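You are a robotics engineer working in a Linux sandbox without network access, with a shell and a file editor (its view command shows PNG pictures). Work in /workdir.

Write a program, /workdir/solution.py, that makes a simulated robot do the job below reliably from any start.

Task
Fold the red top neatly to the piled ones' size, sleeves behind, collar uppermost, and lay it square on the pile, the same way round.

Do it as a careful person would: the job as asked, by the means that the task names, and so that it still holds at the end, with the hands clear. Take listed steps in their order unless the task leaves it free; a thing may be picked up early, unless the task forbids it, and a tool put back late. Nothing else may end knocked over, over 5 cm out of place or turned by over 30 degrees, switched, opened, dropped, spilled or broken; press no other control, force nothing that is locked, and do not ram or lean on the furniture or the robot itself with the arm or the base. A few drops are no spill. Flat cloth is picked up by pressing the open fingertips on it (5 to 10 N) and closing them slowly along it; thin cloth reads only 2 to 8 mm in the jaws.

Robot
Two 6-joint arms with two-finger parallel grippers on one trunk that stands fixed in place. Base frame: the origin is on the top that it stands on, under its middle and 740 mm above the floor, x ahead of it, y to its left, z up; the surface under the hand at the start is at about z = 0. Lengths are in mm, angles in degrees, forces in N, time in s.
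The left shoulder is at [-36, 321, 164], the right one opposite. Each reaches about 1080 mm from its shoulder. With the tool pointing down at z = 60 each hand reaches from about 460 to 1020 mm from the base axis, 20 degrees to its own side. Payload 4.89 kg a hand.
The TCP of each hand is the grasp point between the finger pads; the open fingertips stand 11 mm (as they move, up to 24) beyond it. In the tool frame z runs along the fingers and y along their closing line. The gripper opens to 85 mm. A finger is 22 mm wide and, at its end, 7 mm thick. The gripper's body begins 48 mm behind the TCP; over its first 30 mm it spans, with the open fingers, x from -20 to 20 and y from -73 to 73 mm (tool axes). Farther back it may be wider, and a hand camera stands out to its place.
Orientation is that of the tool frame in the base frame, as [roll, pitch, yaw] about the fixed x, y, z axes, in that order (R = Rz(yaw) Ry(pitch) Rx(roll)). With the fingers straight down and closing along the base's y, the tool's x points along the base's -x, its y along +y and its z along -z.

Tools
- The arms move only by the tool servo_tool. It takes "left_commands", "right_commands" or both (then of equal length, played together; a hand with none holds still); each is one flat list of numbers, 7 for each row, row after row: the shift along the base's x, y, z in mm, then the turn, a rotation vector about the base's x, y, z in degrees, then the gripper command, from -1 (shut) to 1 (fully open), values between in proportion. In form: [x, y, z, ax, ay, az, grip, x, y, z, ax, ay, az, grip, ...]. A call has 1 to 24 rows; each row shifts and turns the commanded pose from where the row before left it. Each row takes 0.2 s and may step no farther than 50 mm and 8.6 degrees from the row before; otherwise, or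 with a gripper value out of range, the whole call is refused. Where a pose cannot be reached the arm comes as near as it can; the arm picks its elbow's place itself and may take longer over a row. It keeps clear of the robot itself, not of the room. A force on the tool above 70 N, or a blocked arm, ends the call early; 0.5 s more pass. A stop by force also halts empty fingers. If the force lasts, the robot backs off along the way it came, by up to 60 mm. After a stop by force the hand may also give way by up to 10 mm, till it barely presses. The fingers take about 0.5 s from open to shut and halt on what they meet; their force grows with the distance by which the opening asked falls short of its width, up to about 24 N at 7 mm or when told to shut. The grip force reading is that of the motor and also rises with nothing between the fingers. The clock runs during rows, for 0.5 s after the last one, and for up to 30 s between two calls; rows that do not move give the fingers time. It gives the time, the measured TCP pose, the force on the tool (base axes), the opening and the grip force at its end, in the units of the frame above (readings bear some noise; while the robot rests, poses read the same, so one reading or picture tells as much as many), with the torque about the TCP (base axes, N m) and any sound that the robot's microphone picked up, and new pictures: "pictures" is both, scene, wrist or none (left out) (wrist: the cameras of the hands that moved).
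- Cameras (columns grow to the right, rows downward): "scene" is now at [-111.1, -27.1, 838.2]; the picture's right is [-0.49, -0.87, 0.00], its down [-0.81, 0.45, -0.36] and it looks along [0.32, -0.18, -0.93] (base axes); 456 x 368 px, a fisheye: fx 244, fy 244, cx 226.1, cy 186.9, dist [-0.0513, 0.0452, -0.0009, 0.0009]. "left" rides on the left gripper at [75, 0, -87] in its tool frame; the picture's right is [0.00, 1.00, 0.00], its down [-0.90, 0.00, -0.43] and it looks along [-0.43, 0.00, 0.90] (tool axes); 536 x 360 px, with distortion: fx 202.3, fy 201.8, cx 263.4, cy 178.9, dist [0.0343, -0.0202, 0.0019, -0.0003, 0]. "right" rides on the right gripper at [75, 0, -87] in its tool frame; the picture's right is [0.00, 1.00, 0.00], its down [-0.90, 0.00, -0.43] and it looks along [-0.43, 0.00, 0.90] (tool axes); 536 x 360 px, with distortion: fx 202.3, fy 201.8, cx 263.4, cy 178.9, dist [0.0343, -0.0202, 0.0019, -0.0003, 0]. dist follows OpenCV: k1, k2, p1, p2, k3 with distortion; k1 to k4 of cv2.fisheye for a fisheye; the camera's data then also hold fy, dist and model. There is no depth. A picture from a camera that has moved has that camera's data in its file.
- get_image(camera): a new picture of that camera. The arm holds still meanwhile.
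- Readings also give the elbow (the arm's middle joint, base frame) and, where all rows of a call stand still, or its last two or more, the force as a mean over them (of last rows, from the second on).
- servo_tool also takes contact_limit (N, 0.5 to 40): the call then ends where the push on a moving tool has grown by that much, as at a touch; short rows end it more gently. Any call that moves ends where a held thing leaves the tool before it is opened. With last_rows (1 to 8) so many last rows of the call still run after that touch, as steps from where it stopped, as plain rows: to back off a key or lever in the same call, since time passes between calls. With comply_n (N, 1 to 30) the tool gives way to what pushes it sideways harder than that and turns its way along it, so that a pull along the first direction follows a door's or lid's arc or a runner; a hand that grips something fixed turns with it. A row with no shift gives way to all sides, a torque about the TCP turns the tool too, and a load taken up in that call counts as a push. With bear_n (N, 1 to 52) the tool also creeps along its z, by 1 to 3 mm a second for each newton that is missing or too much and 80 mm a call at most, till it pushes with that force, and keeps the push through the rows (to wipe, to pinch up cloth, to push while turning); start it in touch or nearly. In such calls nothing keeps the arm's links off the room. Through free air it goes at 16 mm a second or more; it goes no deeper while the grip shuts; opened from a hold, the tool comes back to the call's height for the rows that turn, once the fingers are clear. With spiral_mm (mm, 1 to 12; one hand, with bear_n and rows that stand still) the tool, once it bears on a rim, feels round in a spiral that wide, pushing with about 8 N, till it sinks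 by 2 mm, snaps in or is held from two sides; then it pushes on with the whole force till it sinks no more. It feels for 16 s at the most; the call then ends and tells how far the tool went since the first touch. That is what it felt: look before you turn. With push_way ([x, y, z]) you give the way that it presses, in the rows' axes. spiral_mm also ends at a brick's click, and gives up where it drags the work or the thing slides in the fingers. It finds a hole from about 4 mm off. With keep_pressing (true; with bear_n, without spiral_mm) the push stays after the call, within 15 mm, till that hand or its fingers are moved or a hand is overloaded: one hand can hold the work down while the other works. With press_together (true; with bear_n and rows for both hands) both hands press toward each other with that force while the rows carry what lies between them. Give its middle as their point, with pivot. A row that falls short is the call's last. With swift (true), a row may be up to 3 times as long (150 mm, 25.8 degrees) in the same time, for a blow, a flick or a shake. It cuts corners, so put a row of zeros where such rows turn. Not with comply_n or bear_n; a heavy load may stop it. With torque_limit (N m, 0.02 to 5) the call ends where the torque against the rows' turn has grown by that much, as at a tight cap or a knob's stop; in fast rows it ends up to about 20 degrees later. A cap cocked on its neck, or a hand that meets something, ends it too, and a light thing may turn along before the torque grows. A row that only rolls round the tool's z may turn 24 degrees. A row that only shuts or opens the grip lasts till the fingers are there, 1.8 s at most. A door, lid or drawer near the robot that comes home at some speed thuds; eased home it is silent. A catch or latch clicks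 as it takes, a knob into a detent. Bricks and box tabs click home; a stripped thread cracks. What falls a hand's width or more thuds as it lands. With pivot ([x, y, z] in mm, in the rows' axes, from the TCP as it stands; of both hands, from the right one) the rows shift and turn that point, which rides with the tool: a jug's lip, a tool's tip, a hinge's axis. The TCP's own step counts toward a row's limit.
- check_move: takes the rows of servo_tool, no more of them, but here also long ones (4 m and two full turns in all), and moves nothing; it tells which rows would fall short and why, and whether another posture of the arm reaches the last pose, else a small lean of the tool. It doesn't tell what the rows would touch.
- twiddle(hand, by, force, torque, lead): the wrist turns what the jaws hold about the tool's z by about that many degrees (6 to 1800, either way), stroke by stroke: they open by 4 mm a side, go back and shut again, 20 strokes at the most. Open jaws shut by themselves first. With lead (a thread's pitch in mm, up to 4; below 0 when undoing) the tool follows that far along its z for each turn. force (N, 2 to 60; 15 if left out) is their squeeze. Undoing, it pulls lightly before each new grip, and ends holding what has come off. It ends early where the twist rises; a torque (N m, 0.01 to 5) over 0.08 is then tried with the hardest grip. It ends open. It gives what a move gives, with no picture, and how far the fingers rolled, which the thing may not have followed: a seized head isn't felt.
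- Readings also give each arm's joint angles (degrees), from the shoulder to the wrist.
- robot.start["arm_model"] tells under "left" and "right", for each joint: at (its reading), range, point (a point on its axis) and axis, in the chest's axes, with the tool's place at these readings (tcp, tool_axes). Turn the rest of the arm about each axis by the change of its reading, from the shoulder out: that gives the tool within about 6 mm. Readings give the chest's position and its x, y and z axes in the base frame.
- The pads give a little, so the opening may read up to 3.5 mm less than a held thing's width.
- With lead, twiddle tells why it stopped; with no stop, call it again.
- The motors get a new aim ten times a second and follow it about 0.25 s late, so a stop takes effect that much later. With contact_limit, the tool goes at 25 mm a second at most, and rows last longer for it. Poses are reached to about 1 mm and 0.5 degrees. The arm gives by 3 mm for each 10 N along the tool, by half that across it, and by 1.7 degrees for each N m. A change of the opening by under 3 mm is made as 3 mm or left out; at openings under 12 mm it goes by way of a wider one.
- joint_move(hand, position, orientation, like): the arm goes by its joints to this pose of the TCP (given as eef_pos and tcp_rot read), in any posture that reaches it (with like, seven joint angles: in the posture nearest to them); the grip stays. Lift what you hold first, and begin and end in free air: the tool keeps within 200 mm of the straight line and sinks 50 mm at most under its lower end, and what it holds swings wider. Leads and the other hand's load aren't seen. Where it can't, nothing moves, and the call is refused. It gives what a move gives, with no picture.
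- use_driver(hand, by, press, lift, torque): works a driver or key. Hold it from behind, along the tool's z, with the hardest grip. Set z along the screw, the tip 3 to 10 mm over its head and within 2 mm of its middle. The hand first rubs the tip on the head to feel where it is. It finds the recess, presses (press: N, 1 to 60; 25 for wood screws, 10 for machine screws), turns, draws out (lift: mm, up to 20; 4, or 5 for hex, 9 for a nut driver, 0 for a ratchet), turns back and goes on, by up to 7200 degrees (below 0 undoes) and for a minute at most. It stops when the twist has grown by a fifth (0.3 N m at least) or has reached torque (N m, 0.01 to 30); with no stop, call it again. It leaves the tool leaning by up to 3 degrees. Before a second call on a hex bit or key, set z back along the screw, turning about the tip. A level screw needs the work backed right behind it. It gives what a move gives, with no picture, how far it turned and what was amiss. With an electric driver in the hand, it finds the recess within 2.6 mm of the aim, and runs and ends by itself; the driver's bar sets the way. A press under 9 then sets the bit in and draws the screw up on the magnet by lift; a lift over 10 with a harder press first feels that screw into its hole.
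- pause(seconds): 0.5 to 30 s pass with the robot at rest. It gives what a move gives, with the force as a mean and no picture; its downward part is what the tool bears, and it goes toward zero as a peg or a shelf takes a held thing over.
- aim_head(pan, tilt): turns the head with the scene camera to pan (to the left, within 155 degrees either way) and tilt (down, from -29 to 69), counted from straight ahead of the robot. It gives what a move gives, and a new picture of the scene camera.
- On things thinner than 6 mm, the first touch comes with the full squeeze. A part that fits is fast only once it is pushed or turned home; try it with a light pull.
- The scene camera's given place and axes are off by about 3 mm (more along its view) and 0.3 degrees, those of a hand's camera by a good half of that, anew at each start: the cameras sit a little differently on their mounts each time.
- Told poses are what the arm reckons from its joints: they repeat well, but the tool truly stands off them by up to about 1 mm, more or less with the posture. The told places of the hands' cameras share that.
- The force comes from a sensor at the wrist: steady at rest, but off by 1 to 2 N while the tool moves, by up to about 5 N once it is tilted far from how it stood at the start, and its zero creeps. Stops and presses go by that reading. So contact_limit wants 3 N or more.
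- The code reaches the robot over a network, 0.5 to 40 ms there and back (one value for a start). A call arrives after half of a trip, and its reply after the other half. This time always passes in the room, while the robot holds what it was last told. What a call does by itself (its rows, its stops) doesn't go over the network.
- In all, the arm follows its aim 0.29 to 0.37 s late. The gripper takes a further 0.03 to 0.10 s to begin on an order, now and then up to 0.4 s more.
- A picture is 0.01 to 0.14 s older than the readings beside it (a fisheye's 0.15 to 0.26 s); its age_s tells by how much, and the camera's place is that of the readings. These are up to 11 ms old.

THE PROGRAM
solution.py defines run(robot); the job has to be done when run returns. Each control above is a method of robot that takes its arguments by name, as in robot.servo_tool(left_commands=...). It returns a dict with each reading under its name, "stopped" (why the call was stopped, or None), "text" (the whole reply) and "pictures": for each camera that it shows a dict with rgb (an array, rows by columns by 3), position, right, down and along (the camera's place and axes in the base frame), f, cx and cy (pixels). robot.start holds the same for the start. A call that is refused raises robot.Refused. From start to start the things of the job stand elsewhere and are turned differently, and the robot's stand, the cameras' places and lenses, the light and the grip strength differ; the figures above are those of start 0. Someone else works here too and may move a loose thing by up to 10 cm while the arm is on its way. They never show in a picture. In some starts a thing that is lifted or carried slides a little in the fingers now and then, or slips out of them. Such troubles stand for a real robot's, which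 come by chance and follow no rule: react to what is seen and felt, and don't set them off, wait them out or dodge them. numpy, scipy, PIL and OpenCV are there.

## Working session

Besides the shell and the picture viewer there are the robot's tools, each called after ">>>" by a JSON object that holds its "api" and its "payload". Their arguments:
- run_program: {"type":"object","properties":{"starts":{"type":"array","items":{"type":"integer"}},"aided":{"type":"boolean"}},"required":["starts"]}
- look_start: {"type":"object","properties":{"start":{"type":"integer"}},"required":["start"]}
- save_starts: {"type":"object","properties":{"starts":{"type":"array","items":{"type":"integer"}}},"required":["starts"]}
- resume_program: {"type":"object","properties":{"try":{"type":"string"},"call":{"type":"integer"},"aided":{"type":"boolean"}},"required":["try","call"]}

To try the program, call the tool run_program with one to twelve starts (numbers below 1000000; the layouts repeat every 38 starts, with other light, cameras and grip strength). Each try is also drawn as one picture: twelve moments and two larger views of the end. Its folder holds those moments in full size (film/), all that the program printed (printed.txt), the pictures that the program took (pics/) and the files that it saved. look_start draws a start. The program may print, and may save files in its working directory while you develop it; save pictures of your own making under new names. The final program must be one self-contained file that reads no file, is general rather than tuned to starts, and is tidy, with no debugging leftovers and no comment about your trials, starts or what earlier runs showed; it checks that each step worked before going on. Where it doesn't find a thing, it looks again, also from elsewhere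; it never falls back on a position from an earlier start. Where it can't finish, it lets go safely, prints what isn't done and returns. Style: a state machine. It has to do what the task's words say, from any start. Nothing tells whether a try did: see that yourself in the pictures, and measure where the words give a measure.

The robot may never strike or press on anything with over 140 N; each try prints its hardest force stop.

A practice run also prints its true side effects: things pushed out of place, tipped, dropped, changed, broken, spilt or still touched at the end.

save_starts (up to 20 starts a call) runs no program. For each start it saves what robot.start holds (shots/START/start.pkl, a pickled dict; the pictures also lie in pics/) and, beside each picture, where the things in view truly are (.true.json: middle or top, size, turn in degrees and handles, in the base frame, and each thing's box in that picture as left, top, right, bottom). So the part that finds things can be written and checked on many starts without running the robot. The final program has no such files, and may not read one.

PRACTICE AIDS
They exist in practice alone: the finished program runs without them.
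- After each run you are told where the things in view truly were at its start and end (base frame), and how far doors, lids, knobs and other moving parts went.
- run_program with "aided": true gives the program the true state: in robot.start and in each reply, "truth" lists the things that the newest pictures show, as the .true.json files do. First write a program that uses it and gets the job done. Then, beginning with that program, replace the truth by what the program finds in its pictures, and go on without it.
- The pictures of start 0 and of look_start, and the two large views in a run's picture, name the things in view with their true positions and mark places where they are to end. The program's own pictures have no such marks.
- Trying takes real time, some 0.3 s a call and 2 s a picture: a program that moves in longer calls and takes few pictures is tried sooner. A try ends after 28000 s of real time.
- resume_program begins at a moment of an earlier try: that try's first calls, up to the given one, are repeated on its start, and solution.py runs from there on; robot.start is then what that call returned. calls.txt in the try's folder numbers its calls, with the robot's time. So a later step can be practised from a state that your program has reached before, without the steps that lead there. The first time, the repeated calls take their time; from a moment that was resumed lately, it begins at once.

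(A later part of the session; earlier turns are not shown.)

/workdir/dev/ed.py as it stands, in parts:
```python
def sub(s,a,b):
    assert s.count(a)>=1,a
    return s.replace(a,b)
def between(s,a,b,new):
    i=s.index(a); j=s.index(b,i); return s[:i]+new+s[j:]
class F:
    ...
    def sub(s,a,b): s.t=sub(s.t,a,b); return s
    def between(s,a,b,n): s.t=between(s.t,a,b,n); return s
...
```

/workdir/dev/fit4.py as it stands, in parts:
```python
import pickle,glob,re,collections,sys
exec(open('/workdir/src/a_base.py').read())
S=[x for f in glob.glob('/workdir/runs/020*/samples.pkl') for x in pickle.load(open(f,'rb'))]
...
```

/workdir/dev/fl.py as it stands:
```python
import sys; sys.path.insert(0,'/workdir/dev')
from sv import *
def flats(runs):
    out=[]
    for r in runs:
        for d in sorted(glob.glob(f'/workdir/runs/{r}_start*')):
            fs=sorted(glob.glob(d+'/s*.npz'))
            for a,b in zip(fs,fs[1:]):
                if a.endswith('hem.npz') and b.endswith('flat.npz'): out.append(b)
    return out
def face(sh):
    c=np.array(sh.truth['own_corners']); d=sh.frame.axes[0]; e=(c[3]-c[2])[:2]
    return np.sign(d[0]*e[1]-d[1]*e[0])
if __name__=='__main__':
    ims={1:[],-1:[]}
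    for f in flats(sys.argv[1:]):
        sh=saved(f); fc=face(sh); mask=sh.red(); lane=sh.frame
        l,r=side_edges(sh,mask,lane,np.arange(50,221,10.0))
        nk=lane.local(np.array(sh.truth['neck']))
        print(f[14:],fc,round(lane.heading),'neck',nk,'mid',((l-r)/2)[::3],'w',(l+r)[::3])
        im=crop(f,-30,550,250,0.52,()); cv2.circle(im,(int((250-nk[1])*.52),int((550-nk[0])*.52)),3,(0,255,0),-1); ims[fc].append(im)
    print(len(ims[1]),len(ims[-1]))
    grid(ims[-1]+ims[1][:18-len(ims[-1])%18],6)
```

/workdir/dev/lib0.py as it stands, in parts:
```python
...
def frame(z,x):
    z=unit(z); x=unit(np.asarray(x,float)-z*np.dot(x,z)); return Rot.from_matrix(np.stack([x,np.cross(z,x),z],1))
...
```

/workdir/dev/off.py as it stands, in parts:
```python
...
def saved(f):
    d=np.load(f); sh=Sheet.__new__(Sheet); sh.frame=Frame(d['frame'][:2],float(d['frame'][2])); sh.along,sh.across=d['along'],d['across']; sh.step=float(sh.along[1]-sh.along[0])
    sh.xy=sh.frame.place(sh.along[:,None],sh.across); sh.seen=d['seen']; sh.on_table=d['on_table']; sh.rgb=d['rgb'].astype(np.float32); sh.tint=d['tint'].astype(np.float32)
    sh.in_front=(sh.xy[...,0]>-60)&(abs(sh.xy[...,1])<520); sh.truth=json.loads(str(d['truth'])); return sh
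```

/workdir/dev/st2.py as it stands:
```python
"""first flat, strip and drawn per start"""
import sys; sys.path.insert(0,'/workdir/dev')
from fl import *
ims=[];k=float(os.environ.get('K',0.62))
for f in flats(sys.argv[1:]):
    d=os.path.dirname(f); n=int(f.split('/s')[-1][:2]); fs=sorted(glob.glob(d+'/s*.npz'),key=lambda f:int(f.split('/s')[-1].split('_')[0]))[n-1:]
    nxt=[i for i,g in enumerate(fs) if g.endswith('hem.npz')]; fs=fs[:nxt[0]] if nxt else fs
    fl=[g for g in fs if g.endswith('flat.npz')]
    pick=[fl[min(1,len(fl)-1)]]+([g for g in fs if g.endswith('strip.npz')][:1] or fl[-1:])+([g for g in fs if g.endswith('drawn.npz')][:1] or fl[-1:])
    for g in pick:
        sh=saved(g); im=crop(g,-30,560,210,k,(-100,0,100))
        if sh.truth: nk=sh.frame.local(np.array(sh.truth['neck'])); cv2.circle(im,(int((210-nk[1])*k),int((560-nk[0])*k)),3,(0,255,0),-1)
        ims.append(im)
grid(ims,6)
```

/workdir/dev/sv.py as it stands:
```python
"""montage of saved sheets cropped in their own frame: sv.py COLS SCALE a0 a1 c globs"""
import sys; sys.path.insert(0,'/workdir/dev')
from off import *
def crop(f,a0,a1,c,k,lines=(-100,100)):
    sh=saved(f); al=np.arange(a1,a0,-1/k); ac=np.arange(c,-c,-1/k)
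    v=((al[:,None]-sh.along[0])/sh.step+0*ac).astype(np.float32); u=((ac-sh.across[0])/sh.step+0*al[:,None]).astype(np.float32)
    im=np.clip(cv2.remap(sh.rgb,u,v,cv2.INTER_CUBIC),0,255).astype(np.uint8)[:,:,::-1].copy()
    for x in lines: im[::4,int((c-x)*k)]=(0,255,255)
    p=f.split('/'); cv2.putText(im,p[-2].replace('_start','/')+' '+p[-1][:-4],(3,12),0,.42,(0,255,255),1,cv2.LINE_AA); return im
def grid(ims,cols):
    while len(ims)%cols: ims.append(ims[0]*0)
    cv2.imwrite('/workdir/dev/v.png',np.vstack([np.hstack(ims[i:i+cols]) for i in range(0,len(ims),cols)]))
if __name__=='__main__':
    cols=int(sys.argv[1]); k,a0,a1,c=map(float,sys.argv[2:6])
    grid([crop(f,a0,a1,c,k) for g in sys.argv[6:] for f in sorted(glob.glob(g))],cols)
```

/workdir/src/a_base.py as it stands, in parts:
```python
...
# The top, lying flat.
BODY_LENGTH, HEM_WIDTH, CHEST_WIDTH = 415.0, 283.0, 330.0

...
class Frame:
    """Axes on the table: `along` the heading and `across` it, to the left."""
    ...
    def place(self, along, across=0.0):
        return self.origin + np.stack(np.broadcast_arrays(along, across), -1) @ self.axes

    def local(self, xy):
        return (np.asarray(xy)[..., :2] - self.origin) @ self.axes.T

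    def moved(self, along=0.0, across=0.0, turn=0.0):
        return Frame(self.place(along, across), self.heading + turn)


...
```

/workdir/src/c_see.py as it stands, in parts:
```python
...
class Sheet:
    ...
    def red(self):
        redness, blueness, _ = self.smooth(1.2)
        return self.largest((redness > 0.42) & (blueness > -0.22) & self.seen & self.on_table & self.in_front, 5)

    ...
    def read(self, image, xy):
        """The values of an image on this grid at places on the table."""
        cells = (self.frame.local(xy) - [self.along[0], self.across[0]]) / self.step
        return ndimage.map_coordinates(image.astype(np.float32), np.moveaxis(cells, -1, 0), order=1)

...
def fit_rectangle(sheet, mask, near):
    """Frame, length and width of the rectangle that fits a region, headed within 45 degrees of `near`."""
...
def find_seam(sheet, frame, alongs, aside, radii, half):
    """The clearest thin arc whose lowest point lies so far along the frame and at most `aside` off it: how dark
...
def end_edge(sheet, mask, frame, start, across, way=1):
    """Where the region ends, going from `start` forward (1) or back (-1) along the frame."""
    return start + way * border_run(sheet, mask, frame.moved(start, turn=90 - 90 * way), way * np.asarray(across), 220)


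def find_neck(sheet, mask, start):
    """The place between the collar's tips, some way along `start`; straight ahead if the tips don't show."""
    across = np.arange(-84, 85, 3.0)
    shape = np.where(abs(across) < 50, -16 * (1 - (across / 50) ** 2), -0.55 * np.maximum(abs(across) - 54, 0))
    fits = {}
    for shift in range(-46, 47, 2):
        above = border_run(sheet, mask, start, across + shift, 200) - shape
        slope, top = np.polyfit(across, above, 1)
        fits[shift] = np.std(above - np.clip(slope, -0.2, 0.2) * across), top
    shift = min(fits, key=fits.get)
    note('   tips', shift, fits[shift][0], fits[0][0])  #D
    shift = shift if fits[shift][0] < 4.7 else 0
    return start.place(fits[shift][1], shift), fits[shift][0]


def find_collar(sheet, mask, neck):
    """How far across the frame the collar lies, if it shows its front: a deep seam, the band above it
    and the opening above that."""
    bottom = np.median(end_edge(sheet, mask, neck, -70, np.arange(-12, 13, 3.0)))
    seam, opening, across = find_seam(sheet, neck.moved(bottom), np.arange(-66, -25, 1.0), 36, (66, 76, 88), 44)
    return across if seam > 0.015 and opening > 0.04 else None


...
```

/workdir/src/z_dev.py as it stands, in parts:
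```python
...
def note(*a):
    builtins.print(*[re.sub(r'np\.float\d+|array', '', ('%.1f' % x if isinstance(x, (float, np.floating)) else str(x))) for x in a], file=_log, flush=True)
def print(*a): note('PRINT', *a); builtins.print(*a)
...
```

View /workdir/dev/v.png

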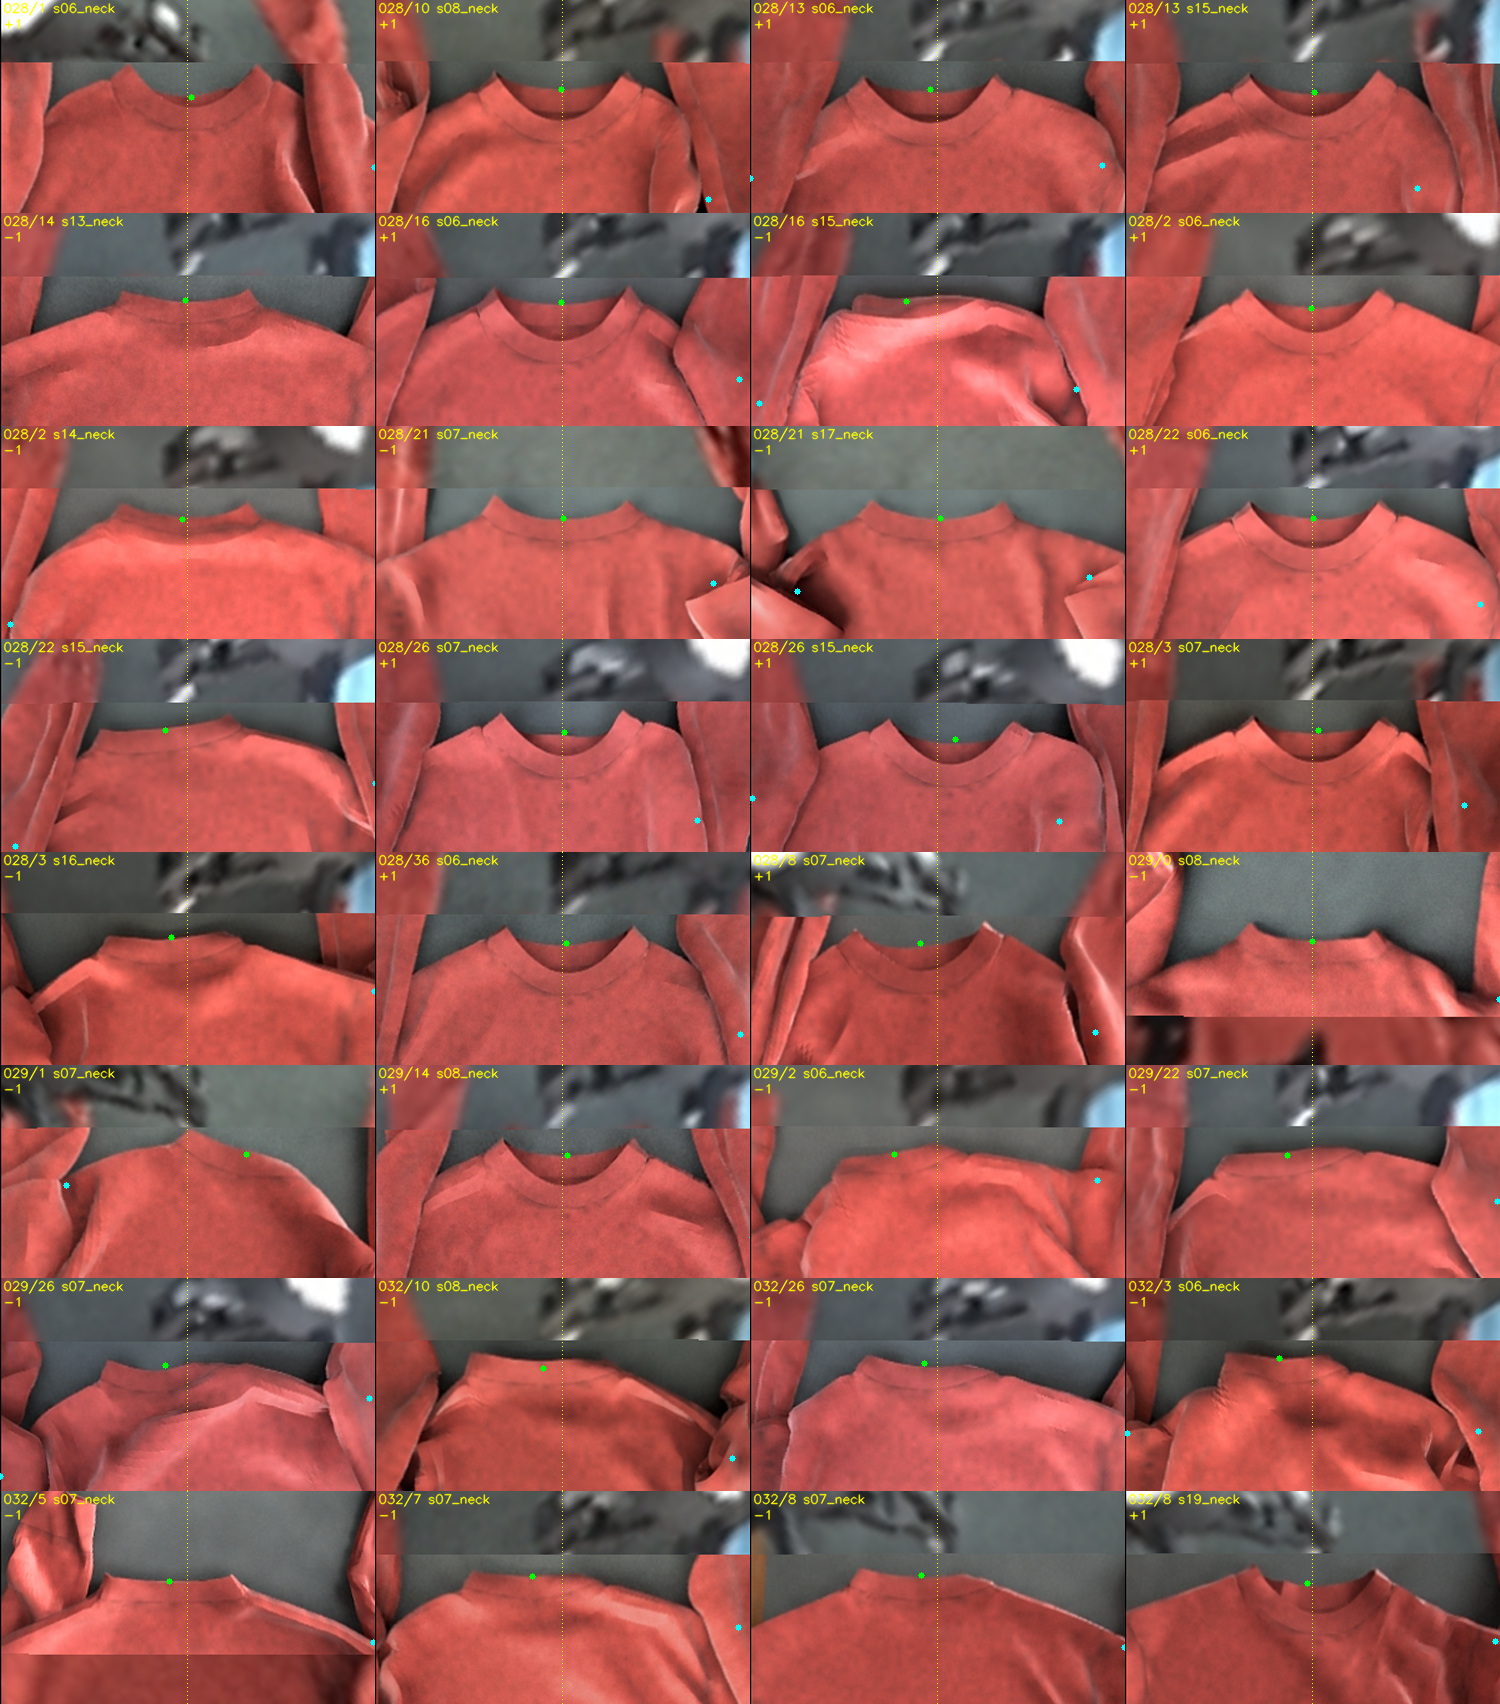

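```bash
cd /workdir; cat > dev/t11.py <<'E'
import sys; sys.path.insert(0,'/workdir/dev')
from fl import *
def tips(sheet, mask, frame):
    across = np.arange(-125, 126, 1.0)
    top = ndimage.gaussian_filter1d(end_edge(sheet, mask, frame, -70, across), 1.0)
    out=[]
    for s in (1,-1):
        x = s*np.arange(0, 96, 1.0)
        y = lambda d: np.interp(x + s*d, across, top)
        outer = y(0) - y(9)
        inner = y(0) - y(-25)
        score = np.minimum(outer,16) + 0.36*np.clip(inner,-30,10) 
        score = np.where((y(9) > y(0)-40)&(y(0)<45), score, -9)
        i = score.argmax(); out.append((x[i], score[i], y(0)[i]))
    return out
for r in ('028','029','032'):
  for f in sorted(glob.glob(f'/workdir/runs/{r}_start*/s*_neck.npz')):
    sh=saved(f); nk=sh.frame.local(np.array(sh.truth['neck'])); t=tips(sh,sh.red(),sh.frame)
    print(f[14:].ljust(28),int(face(sh)),nk,*['| x %4.0f rel %4.0f score %5.1f dy %4.0f'%(a,a-nk[1],b,c-nk[0]) for a,b,c in t])
E
python3 dev/t11.py
```

```text
028_start1/s06_neck.npz      1 [-18.  -3.] | x   53 rel   56 score  11.0 dy   24 | x  -58 rel  -55 score  12.0 dy   25
028_start10/s08_neck.npz     1 [-12.   1.] | x   55 rel   54 score  10.2 dy   13 | x  -51 rel  -52 score   9.9 dy   14
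028_start13/s06_neck.npz     1 [-12.   5.] | x   61 rel   56 score  11.5 dy   10 | x  -48 rel  -53 score  10.6 dy   11
028_start13/s15_neck.npz     1 [-14.  -1.] | x   53 rel   54 score   9.9 dy   12 | x  -59 rel  -58 score  10.6 dy   14
028_start14/s13_neck.npz     -1 [-10.   2.] | x   51 rel   49 score  11.1 dy    7 | x  -49 rel  -51 score  13.4 dy    8
028_start16/s06_neck.npz     1 [-12.   1.] | x   57 rel   56 score  11.6 dy   10 | x  -54 rel  -55 score  12.4 dy   11
028_start16/s15_neck.npz     -1 [-11.  25.] | x   62 rel   37 score  10.5 dy    5 | x  -95 rel -120 score   3.6 dy   21
028_start2/s06_neck.npz      1 [-17.   1.] | x   53 rel   52 score   9.8 dy   15 | x  -56 rel  -57 score   9.9 dy   14
028_start2/s14_neck.npz      -1 [-15.   4.] | x   53 rel   49 score  12.2 dy   12 | x  -49 rel  -53 score  12.5 dy   12
028_start21/s07_neck.npz     -1 [-14.  -1.] | x   57 rel   58 score  16.4 dy   17 | x  -53 rel  -52 score  10.5 dy   14
028_start21/s17_neck.npz     -1 [-14.  -3.] | x   55 rel   58 score  11.4 dy   13 | x  -53 rel  -50 score  13.4 dy   14
028_start22/s06_neck.npz     1 [-14.  -0.] | x   52 rel   52 score   9.5 dy   12 | x  -56 rel  -56 score   9.9 dy   13
028_start22/s15_neck.npz     -1 [-13.  18.] | x   70 rel   52 score  12.5 dy    1 | x  -34 rel  -52 score   8.3 dy   12
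028_start26/s07_neck.npz     1 [-15.  -2.] | x   53 rel   55 score  10.0 dy   15 | x  -52 rel  -50 score   8.6 dy   17
028_start26/s15_neck.npz     1 [-20. -14.] | x   44 rel   58 score   9.1 dy   15 | x  -66 rel  -52 score   8.6 dy   13
028_start3/s07_neck.npz      1 [-13.  -5.] | x   49 rel   54 score   9.0 dy   11 | x  -57 rel  -52 score   8.5 dy   10
028_start3/s16_neck.npz      -1 [-8. 13.] | x   63 rel   50 score  10.2 dy    2 | x  -40 rel  -53 score   4.6 dy    2
028_start36/s06_neck.npz     1 [-13.  -4.] | x   51 rel   55 score  10.3 dy   12 | x  -57 rel  -53 score  11.5 dy   12
028_start8/s07_neck.npz      1 [-13.  14.] | x   69 rel   55 score  11.0 dy   10 | x  -39 rel  -53 score   8.1 dy   14
029_start0/s08_neck.npz      -1 [-11.   0.] | x   53 rel   53 score  12.5 dy   13 | x  -52 rel  -52 score   9.2 dy   10
029_start1/s07_neck.npz      -1 [-12. -47.] | x    0 rel   47 score  10.9 dy   20 | x   -7 rel   40 score   7.6 dy   19
029_start14/s08_neck.npz     1 [-12.  -4.] | x   49 rel   53 score   9.5 dy   12 | x  -57 rel  -53 score  12.1 dy   12
029_start2/s06_neck.npz      -1 [-12.  34.] | x   77 rel   43 score  14.5 dy   -4 | x   -1 rel  -35 score   4.1 dy    9
029_start22/s07_neck.npz     -1 [-12.  20.] | x   71 rel   51 score   9.5 dy   -2 | x  -23 rel  -43 score   2.2 dy    8
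029_start26/s07_neck.npz     -1 [-10.  17.] | x   64 rel   47 score  18.1 dy    4 | x   -6 rel  -23 score   3.4 dy    4
032_start10/s08_neck.npz     -1 [-13.  15.] | x   71 rel   56 score  16.6 dy   13 | x  -36 rel  -51 score   4.6 dy    7
032_start26/s07_neck.npz     -1 [-9. 10.] | x   59 rel   49 score  11.5 dy    5 | x  -41 rel  -51 score   2.7 dy   -4
032_start3/s06_neck.npz      -1 [-5. 26.] | x   65 rel   39 score  16.6 dy    6 | x   -9 rel  -35 score   5.5 dy    4
032_start5/s07_neck.npz      -1 [-12.  15.] | x   65 rel   50 score  12.2 dy    6 | x  -36 rel  -51 score   9.0 dy    4
032_start7/s07_neck.npz      -1 [-8. 24.] | x   73 rel   49 score  11.9 dy    3 | x  -26 rel  -50 score   3.2 dy   -1
032_start8/s07_neck.npz      -1 [-8. 13.] | x   63 rel   50 score  12.9 dy    5 | x  -21 rel  -34 score   3.6 dy    2
032_start8/s19_neck.npz      1 [-14.   4.] | x   50 rel   46 score   8.1 dy   13 | x  -49 rel  -53 score   9.4 dy   10
```

```bash
cd /workdir; python3 dev/st2.py 032; grep -E "^edge|^pile|place|cuff" runs/032_start8/log.txt runs/032_start5/log.txt | cut -c1-220
```

```text
runs/032_start8/log.txt:edge 44 442 732 0
runs/032_start8/log.txt:edge -136 386 318 86
runs/032_start8/log.txt:edge -46 822 342 19
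runs/032_start8/log.txt:STATE choose_places
runs/032_start8/log.txt:pile Pile(frame=Frame(origin=([ 534., -328.]), heading=(204.0870167699478)), length=(197.50794200501133), width=(183.52721022366148), height=50.0) 31.9
runs/032_start8/log.txt:place lane 1 [100. 260.] -45.0 5
runs/032_start8/log.txt:place trail left [ 180. -120.] 75.0 2
runs/032_start8/log.txt:place trail right [180. 100.] -60.0 3
runs/032_start8/log.txt:place hem [380.   0.] 180.0 1
runs/032_start8/log.txt:STATE take_cuff
runs/032_start8/log.txt:cuff -1 [ 472. -230.] [ 496. -242.] 153.2
runs/032_start8/log.txt:crease -1 55.0 42.0 cuff 315.0 -30.0 125.0
runs/032_start8/log.txt:crease -1 33.0 24.0 cuff 350.0 -98.7 100.0
runs/032_start8/log.txt:crease -1 9.0 12.0 cuff 350.0 -150.9 100.0
runs/032_start8/log.txt:crease -1 -1.0 -2.0 cuff 341.0 -173.7 100.0
runs/032_start8/log.txt:STATE take_cuff
runs/032_start8/log.txt:PRINT take_cuff: a cuff is not to be seen
runs/032_start8/log.txt:STATE take_cuff
runs/032_start8/log.txt:cuff -1 [ 474. -163.] [ 500. -166.] -172.5
runs/032_start8/log.txt:crease -1 59.0 59.0 cuff 315.0 -30.0 125.0
runs/032_start8/log.txt:crease -1 43.0 56.0 cuff 275.0 -98.2 100.0
runs/032_start8/log.txt:crease -1 21.0 24.0 cuff 235.0 -150.3 100.0
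runs/032_start8/log.txt:crease -1 -7.0 0.0 cuff 226.0 -193.1 100.0
runs/032_start8/log.txt:STATE take_cuff
runs/032_start8/log.txt:cuff 1 [476. 192.] [500. 206.] -167.8
runs/032_start8/log.txt:crease 1 66.0 79.0 cuff 315.0 -30.0 125.0
runs/032_start8/log.txt:crease 1 51.0 56.0 cuff 275.0 -97.5 100.0
runs/032_start8/log.txt:crease 1 31.0 29.0 cuff 235.0 -149.5 100.0
runs/032_start8/log.txt:crease 1 9.0 -2.0 cuff 241.0 -201.0 100.0
runs/032_start8/log.txt:crease 1 -2.0 -11.0 cuff 274.0 -220.9 100.0
runs/032_start5/log.txt:edge 45 450 719 0
runs/032_start5/log.txt:edge -135 390 379 88
runs/032_start5/log.txt:edge -45 778 346 0
runs/032_start5/log.txt:STATE choose_places
runs/032_start5/log.txt:pile Pile(frame=Frame(origin=([ 574., -254.]), heading=(255.08995846833284)), length=(193.33374212266267), width=(196.45448608022474), height=50.0) 29.8
runs/032_start5/log.txt:place lane 1 [100. 260.] -45.0 5
runs/032_start5/log.txt:place lane -1 [ 400. -180.] 120.0 5
runs/032_start5/log.txt:place trail left [ 180. -120.] 75.0 2
runs/032_start5/log.txt:place trail right [180. 100.] -60.0 3
runs/032_start5/log.txt:place hem [400. -20.] 180.0 1
runs/032_start5/log.txt:STATE take_cuff
runs/032_start5/log.txt:cuff -1 [ 480. -175.] [ 502. -190.] 167.9
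runs/032_start5/log.txt:crease -1 59.0 40.0 cuff 315.0 -30.0 125.0
runs/032_start5/log.txt:crease -1 33.0 28.0 cuff 350.0 -98.2 100.0
runs/032_start5/log.txt:crease -1 11.0 10.0 cuff 350.0 -150.5 100.0
runs/032_start5/log.txt:crease -1 1.0 2.0 cuff 350.0 -173.3 100.0
runs/032_start5/log.txt:STATE take_cuff
runs/032_start5/log.txt:cuff 1 [453. 104.] [478. 106.] 176.4
runs/032_start5/log.txt:crease 1 58.0 19.0 cuff 315.0 -30.0 125.0
runs/032_start5/log.txt:crease 1 15.0 -1.0 cuff 350.0 -98.3 100.0
runs/032_start5/log.txt:crease 1 3.0 -11.0 cuff 350.0 -130.0 100.0
runs/032_start5/log.txt:pile Pile(frame=Frame(origin=([ 574., -254.]), heading=(254.44247596958843)), length=(193.3528104720399), width=(195.5335886228749), height=50.0) 35.1
```

View /workdir/dev/v.png

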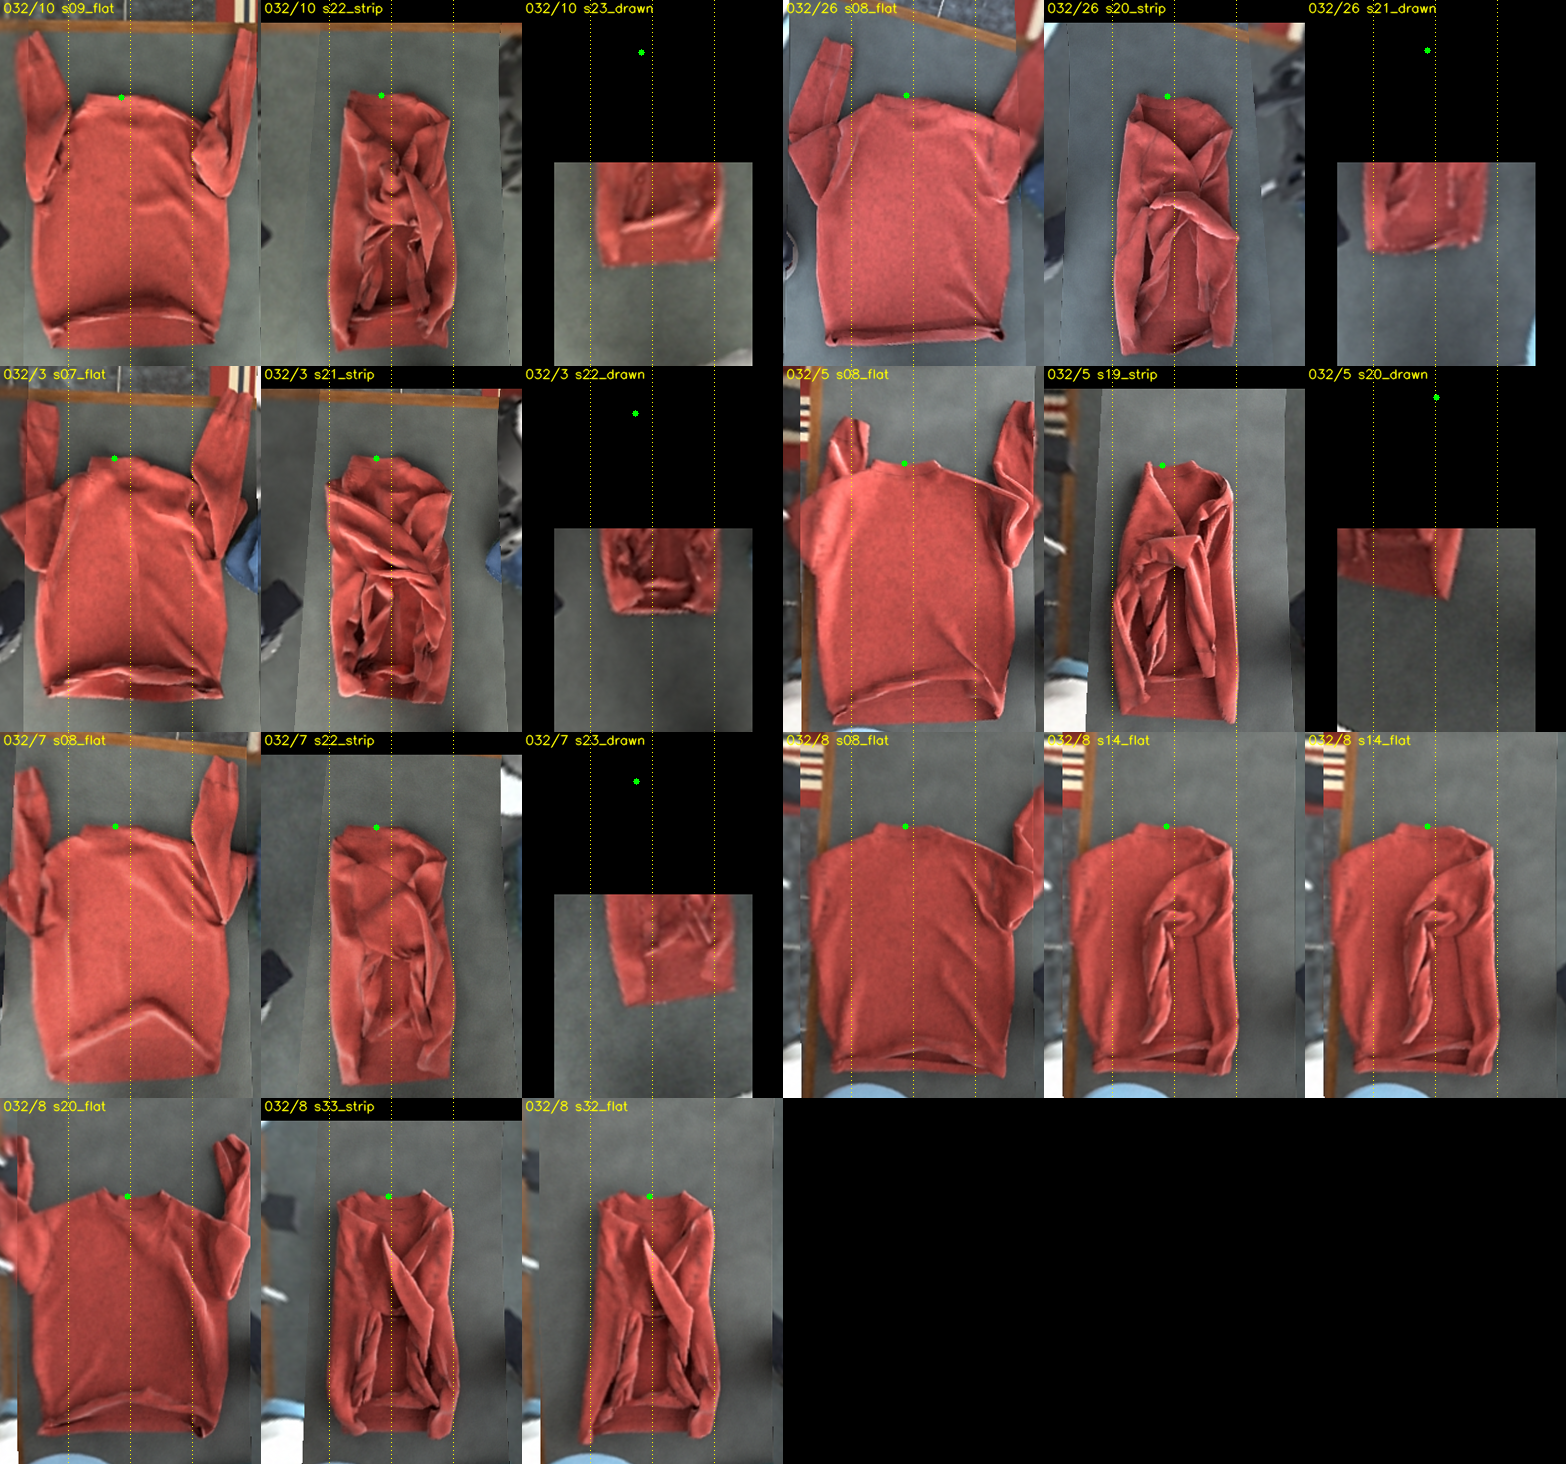

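```bash
cd /workdir; cp -r src dev/src_032; cat > /tmp/e.py <<'E'
import sys; sys.path.insert(0,'/workdir/dev')
from ed import *
with F('src/c_see.py') as f:
    f.between('def find_neck','def find_collar','''def find_neck(sheet, mask, frame):
    """The middle of the collar's upper edge near the frame's origin, from its tips; None if neither shows."""
    across, tips = np.arange(-125, 126, 1.0), []
    top = ndimage.gaussian_filter1d(end_edge(sheet, mask, frame, -70, across), 1.0)
    for side in (1, -1):
        places = side * np.arange(-5, 96, 1.0)
        inner, tip, outer = (np.interp(places + side * off, across, top) for off in (-25, 0, 9))
        sharp = (np.minimum(tip - outer, 16) + 0.36 * np.minimum(tip - inner, 10)) * (tip - outer < 40) * (tip < 45)
        tips.append((sharp.max(), places[sharp.argmax()] - side * COLLAR_WIDTH / 2))
    note('   tips', *[x for tip in tips for x in tip])  #D
    (faint, other), (sharp, middle) = sorted(tips)
    if sharp < 6.5:
        return None
    middle = (middle + other) / 2 if faint > 7 and abs(middle - other) < 20 else middle
    return frame.place(np.median(top[abs(across - middle) < 13]), middle)


''')
with F('src/a_base.py') as f:
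    f.sub('BODY_LENGTH, HEM_WIDTH, CHEST_WIDTH = 415.0, 283.0, 330.0','BODY_LENGTH, HEM_WIDTH, COLLAR_WIDTH = 415.0, 283.0, 100.0')
E
python3 /tmp/e.py; grep -n CHEST_WIDTH src/*; cat > dev/t12.py <<'E'
import sys; sys.path.insert(0,'/workdir/dev')
from fl import *
NOTE[0]=0
R={1:[],-1:[]}
for r in sys.argv[1:]:
  for f in sorted(glob.glob(f'/workdir/runs/{r}_start*/s*_neck.npz')):
    sh=saved(f); nk=sh.frame.local(np.array(sh.truth['neck'])); m=sh.red(); n=find_neck(sh,m,sh.frame)
    fr=Frame(n,sh.frame.heading)
    s=[find_seam(sh,fr.moved(-40,0,t),np.arange(-26,14,1.0),9,(56,66,76,88),40) for t in (-16,-8,0,8,16)]
    b=max(s); light=cv2.GaussianBlur(np.log(np.maximum(sh.rgb,0).sum(-1)+10),(0,0),1)
    prof=sh.read(light,fr.place(np.arange(-60,-3,1.0)[:,None],np.arange(-18,19,3.0))).mean(1)
    stepdown=(prof[:-5]-prof[5:])
    R[face(sh)].append('%s %s seam %3.0f open %4.0f  step %4.0f at %d'%(f[14:].ljust(28),sh.frame.local(n)-nk,1000*b[0],1000*b[1],1000*stepdown.max(),stepdown.argmax()-58))
for k in R: print(k); print('\n'.join(R[k]))
E
python3 dev/t12.py 028 029 032
```

```text
1
028_start1/s06_neck.npz      [2. 1.] seam  30 open  229  step  212 at -9
028_start10/s08_neck.npz     [1. 1.] seam  27 open  522  step  492 at -24
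028_start13/s06_neck.npz     [-0.  1.] seam  30 open  720  step  722 at -25
028_start13/s15_neck.npz     [-0. -2.] seam  27 open  474  step  447 at -18
028_start16/s06_neck.npz     [-0.  1.] seam  30 open  375  step  337 at -29
028_start2/s06_neck.npz      [ 2. -2.] seam  31 open  370  step  312 at -20
028_start22/s06_neck.npz     [ 1. -2.] seam  34 open  462  step  488 at -24
028_start26/s07_neck.npz     [-0.  2.] seam  34 open  346  step  310 at -17
028_start26/s15_neck.npz     [-2.  3.] seam  32 open  443  step  390 at -17
028_start3/s07_neck.npz      [-1.  1.] seam  32 open  593  step  515 at -23
028_start36/s06_neck.npz     [-0.  1.] seam  31 open  447  step  413 at -23
028_start8/s07_neck.npz      [-2.  1.] seam  30 open  212  step  176 at -20
029_start14/s08_neck.npz     [1. 0.] seam  31 open  416  step  422 at -24
032_start8/s19_neck.npz      [-1. -4.] seam  11 open  108  step  185 at -23
-1
028_start14/s13_neck.npz     [-0. -1.] seam  10 open  -13  step  160 at -37
028_start16/s15_neck.npz     [  4. -13.] seam   3 open -100  step  393 at -17
028_start2/s14_neck.npz      [ 3. -2.] seam  -1 open  -47  step  267 at -22
028_start21/s07_neck.npz     [0. 3.] seam   3 open    9  step   90 at -26
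028_start21/s17_neck.npz     [0. 4.] seam   4 open   18  step   76 at -26
028_start22/s15_neck.npz     [3. 0.] seam   7 open   27  step   54 at -8
028_start3/s16_neck.npz      [1. 0.] seam  24 open -170  step  142 at -43
029_start0/s08_neck.npz      [1. 0.] seam  -4 open   96  step   64 at -28
029_start1/s07_neck.npz      [ 3. -3.] seam   1 open   18  step   78 at -25
029_start2/s06_neck.npz      [ 5. -7.] seam   6 open   15  step   66 at -7
029_start22/s07_neck.npz     [4. 1.] seam  10 open  -86  step  128 at -11
029_start26/s07_neck.npz     [-2. -3.] seam  11 open   78  step  230 at -37
032_start10/s08_neck.npz     [9. 6.] seam  13 open -151  step  117 at -49
032_start26/s07_neck.npz     [-1. -1.] seam  13 open  -61  step   96 at -7
032_start3/s06_neck.npz      [  3. -11.] seam  19 open -204  step  167 at -58
032_start5/s07_neck.npz      [ 1. -0.] seam  -1 open  -15  step   48 at -27
032_start7/s07_neck.npz      [ 1. -1.] seam  14 open   27  step  154 at -48
032_start8/s07_neck.npz      [-0. -0.] seam   3 open  -54  step   68 at -28
```

```bash
cd /workdir; cat > dev/t13.py <<'E'
import sys,time; sys.path.insert(0,'/workdir/dev')
from fl import *
NOTE[0]=0
def collar(sheet, mask, frame, alongs, aside):
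    light = cv2.GaussianBlur(np.log(np.maximum(sheet.rgb, 0).sum(-1) + 10), (0, 0), 1.25 / sheet.step)
    light = np.where(mask, light, np.nan)
    along, across = np.meshgrid(alongs, np.arange(-aside, aside + 1, 2.0))
    arms = []
    for side in (1,-1):
        opts=[]
        for slope, curve in itertools.product((-10, 0, 12, 25, 40), (0.3, 0.8, 1.3)):
            run = np.arange(0, 45, 3.0)
            way = np.radians(slope + curve*run)
            a, c = np.cumsum(3*np.sin(way)), side*np.cumsum(3*np.cos(way))
            below,on,above,band,beyond = (sheet.read(light, frame.place(along[...,None]+a+off*np.cos(way), across[...,None]+c-side*off*np.sin(way))) for off in (-4,0,4,11,21))
            seam = np.nan_to_num(np.clip(np.minimum(above, below) - on, -0.03, 0.03),nan=-0.01).mean(-1)/0.03
            edge = np.nan_to_num(np.clip(band-beyond,-0.15,0.15),nan=0.05).mean(-1)/0.15
            opts.append((seam+edge,seam,edge))
        opts=np.array(opts); k=opts[:,0].argmax(0); arms.append(np.take_along_axis(opts,k[None,None],0)[0])
    tot=(arms[0]+arms[1])/2; i=np.unravel_index(tot[0].argmax(),along.shape)
    return tot[:,i[0],i[1]], along[i], across[i]
if __name__=='__main__':
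  R={1:[],-1:[]}
  for r in ('028','029','032'):
    for f in sorted(glob.glob(f'/workdir/runs/{r}_start*/s*_neck.npz')):
      sh=saved(f); m=sh.red(); n=find_neck(sh,m,sh.frame); fr=Frame(n,sh.frame.heading)
      t=time.time(); s,a,c=collar(sh,m,fr,np.arange(-56,-28,1.5),8)
      R[face(sh)].append('%s %s %d %d %.2f'%(f[14:].ljust(28),100*s,a,c,time.time()-t))
  for k in R: print(k); print('\n'.join(R[k]))
  ims=[];k=1.2
  for f in sorted(glob.glob('/workdir/runs/02[5-9]*/s*_package.npz')+glob.glob('/workdir/runs/03*/s*_package.npz')+glob.glob('/workdir/runs/03*/s*_final.npz')):
      sh=saved(f); m=sh.red(); fr,*size=fit_rectangle(sh,m,sh.frame.heading+(180 if 'pack' in f else 0)); fr=fr.moved(size[0]/2)
      t=time.time(); s,a,c=collar(sh,m,fr,np.arange(-90,-28,1.5),50); print(f[14:].ljust(28),100*s,a,c,round(time.time()-t,2))
      im=crop(f,-150,150,150,k,()); p=sh.frame.local(fr.place(a,c)); cv2.circle(im,(int((150-p[1])*k),int((150-p[0])*k)),3,(0,255,0),-1); ims.append(im)
  grid(ims,5)
E
python3 dev/t13.py
```

```text
1
028_start1/s06_neck.npz      [161.  64.  97.] -29 -6 0.03
028_start10/s08_neck.npz     [171.  71. 100.] -41 2 0.03
028_start13/s06_neck.npz     [186.  86. 100.] -42 0 0.03
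028_start13/s15_neck.npz     [183.  83. 100.] -35 2 0.03
028_start16/s06_neck.npz     [183.  83. 100.] -45 2 0.03
028_start2/s06_neck.npz      [188.  88. 100.] -36 2 0.03
028_start22/s06_neck.npz     [189.  89. 100.] -41 0 0.03
028_start26/s07_neck.npz     [183.  83. 100.] -33 0 0.03
028_start26/s15_neck.npz     [184.  84. 100.] -33 2 0.03
028_start3/s07_neck.npz      [187.  88.  99.] -39 4 0.03
028_start36/s06_neck.npz     [182.  82. 100.] -39 0 0.03
028_start8/s07_neck.npz      [157.  79.  78.] -38 -4 0.03
029_start14/s08_neck.npz     [178.  78. 100.] -42 2 0.03
032_start8/s19_neck.npz      [115.  44.  71.] -38 -6 0.03
-1
028_start14/s13_neck.npz     [ 57. -40.  97.] -54 -8 0.03
028_start16/s15_neck.npz     [ 36. -64. 100.] -32 8 0.03
028_start2/s14_neck.npz      [ 50. -16.  66.] -41 8 0.03
028_start21/s07_neck.npz     [ 72. -11.  83.] -39 2 0.03
028_start21/s17_neck.npz     [ 46. -25.  71.] -36 -4 0.03
028_start22/s15_neck.npz     [49. -8. 57.] -29 8 0.03
028_start3/s16_neck.npz      [64. 14. 51.] -29 8 0.03
029_start0/s08_neck.npz      [ 54. -24.  78.] -38 6 0.03
029_start1/s07_neck.npz      [33. -0. 33.] -56 4 0.03
029_start2/s06_neck.npz      [ 44. -30.  74.] -44 8 0.03
029_start22/s07_neck.npz     [ 65. -26.  91.] -29 0 0.03
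029_start26/s07_neck.npz     [69.  3. 67.] -38 6 0.03
032_start10/s08_neck.npz     [ 31. -25.  56.] -29 -8 0.03
032_start26/s07_neck.npz     [62.  7. 55.] -41 -8 0.03
032_start3/s06_neck.npz      [50. 17. 33.] -30 6 0.03
032_start5/s07_neck.npz      [32. -8. 40.] -51 -6 0.03
032_start7/s07_neck.npz      [71. 50. 20.] -39 4 0.03
032_start8/s07_neck.npz      [ 38. -30.  68.] -38 8 0.03
025_start3/s02_package.npz   [63. -0. 64.] -30.0 -42.0 0.28
027_start3/s02_package.npz   [148.  49.  99.] -67.5 4.0 0.31
028_start1/s12_package.npz   [162.  68.  93.] -33.0 30.0 0.3
028_start10/s14_package.npz  [110.  25.  84.] -87.0 -16.0 0.29
028_start36/s12_package.npz  [86.  8. 78.] -57.0 34.0 0.28
028_start8/s13_package.npz   [138.  65.  73.] -28.5 8.0 0.28
029_start0/s19_package.npz   [115.  35.  81.] -85.5 -26.0 0.29
029_start1/s18_package.npz   [103.  19.  84.] -51.0 4.0 0.29
032_start10/s25_package.npz  [134.  60.  74.] -66.0 -40.0 0.28
032_start10/s26_final.npz    [95.  9. 86.] -63.0 -32.0 0.28
032_start26/s23_package.npz  [102.  17.  85.] -49.5 -6.0 0.29
032_start26/s24_final.npz    [120.  26.  94.] -69.0 18.0 0.29
032_start3/s24_package.npz   [121.  35.  86.] -90.0 -8.0 0.29
032_start3/s25_final.npz     [106.  24.  82.] -90.0 -24.0 0.29
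032_start5/s22_package.npz   [ 97.  -3. 100.] -84.0 -4.0 0.29
032_start5/s23_final.npz     [60. 31. 28.] -51.0 20.0 0.29
032_start7/s25_package.npz   [108.  24.  84.] -34.5 -34.0 0.29
032_start7/s26_final.npz     [ 56. -24.  81.] -37.5 40.0 0.3
```

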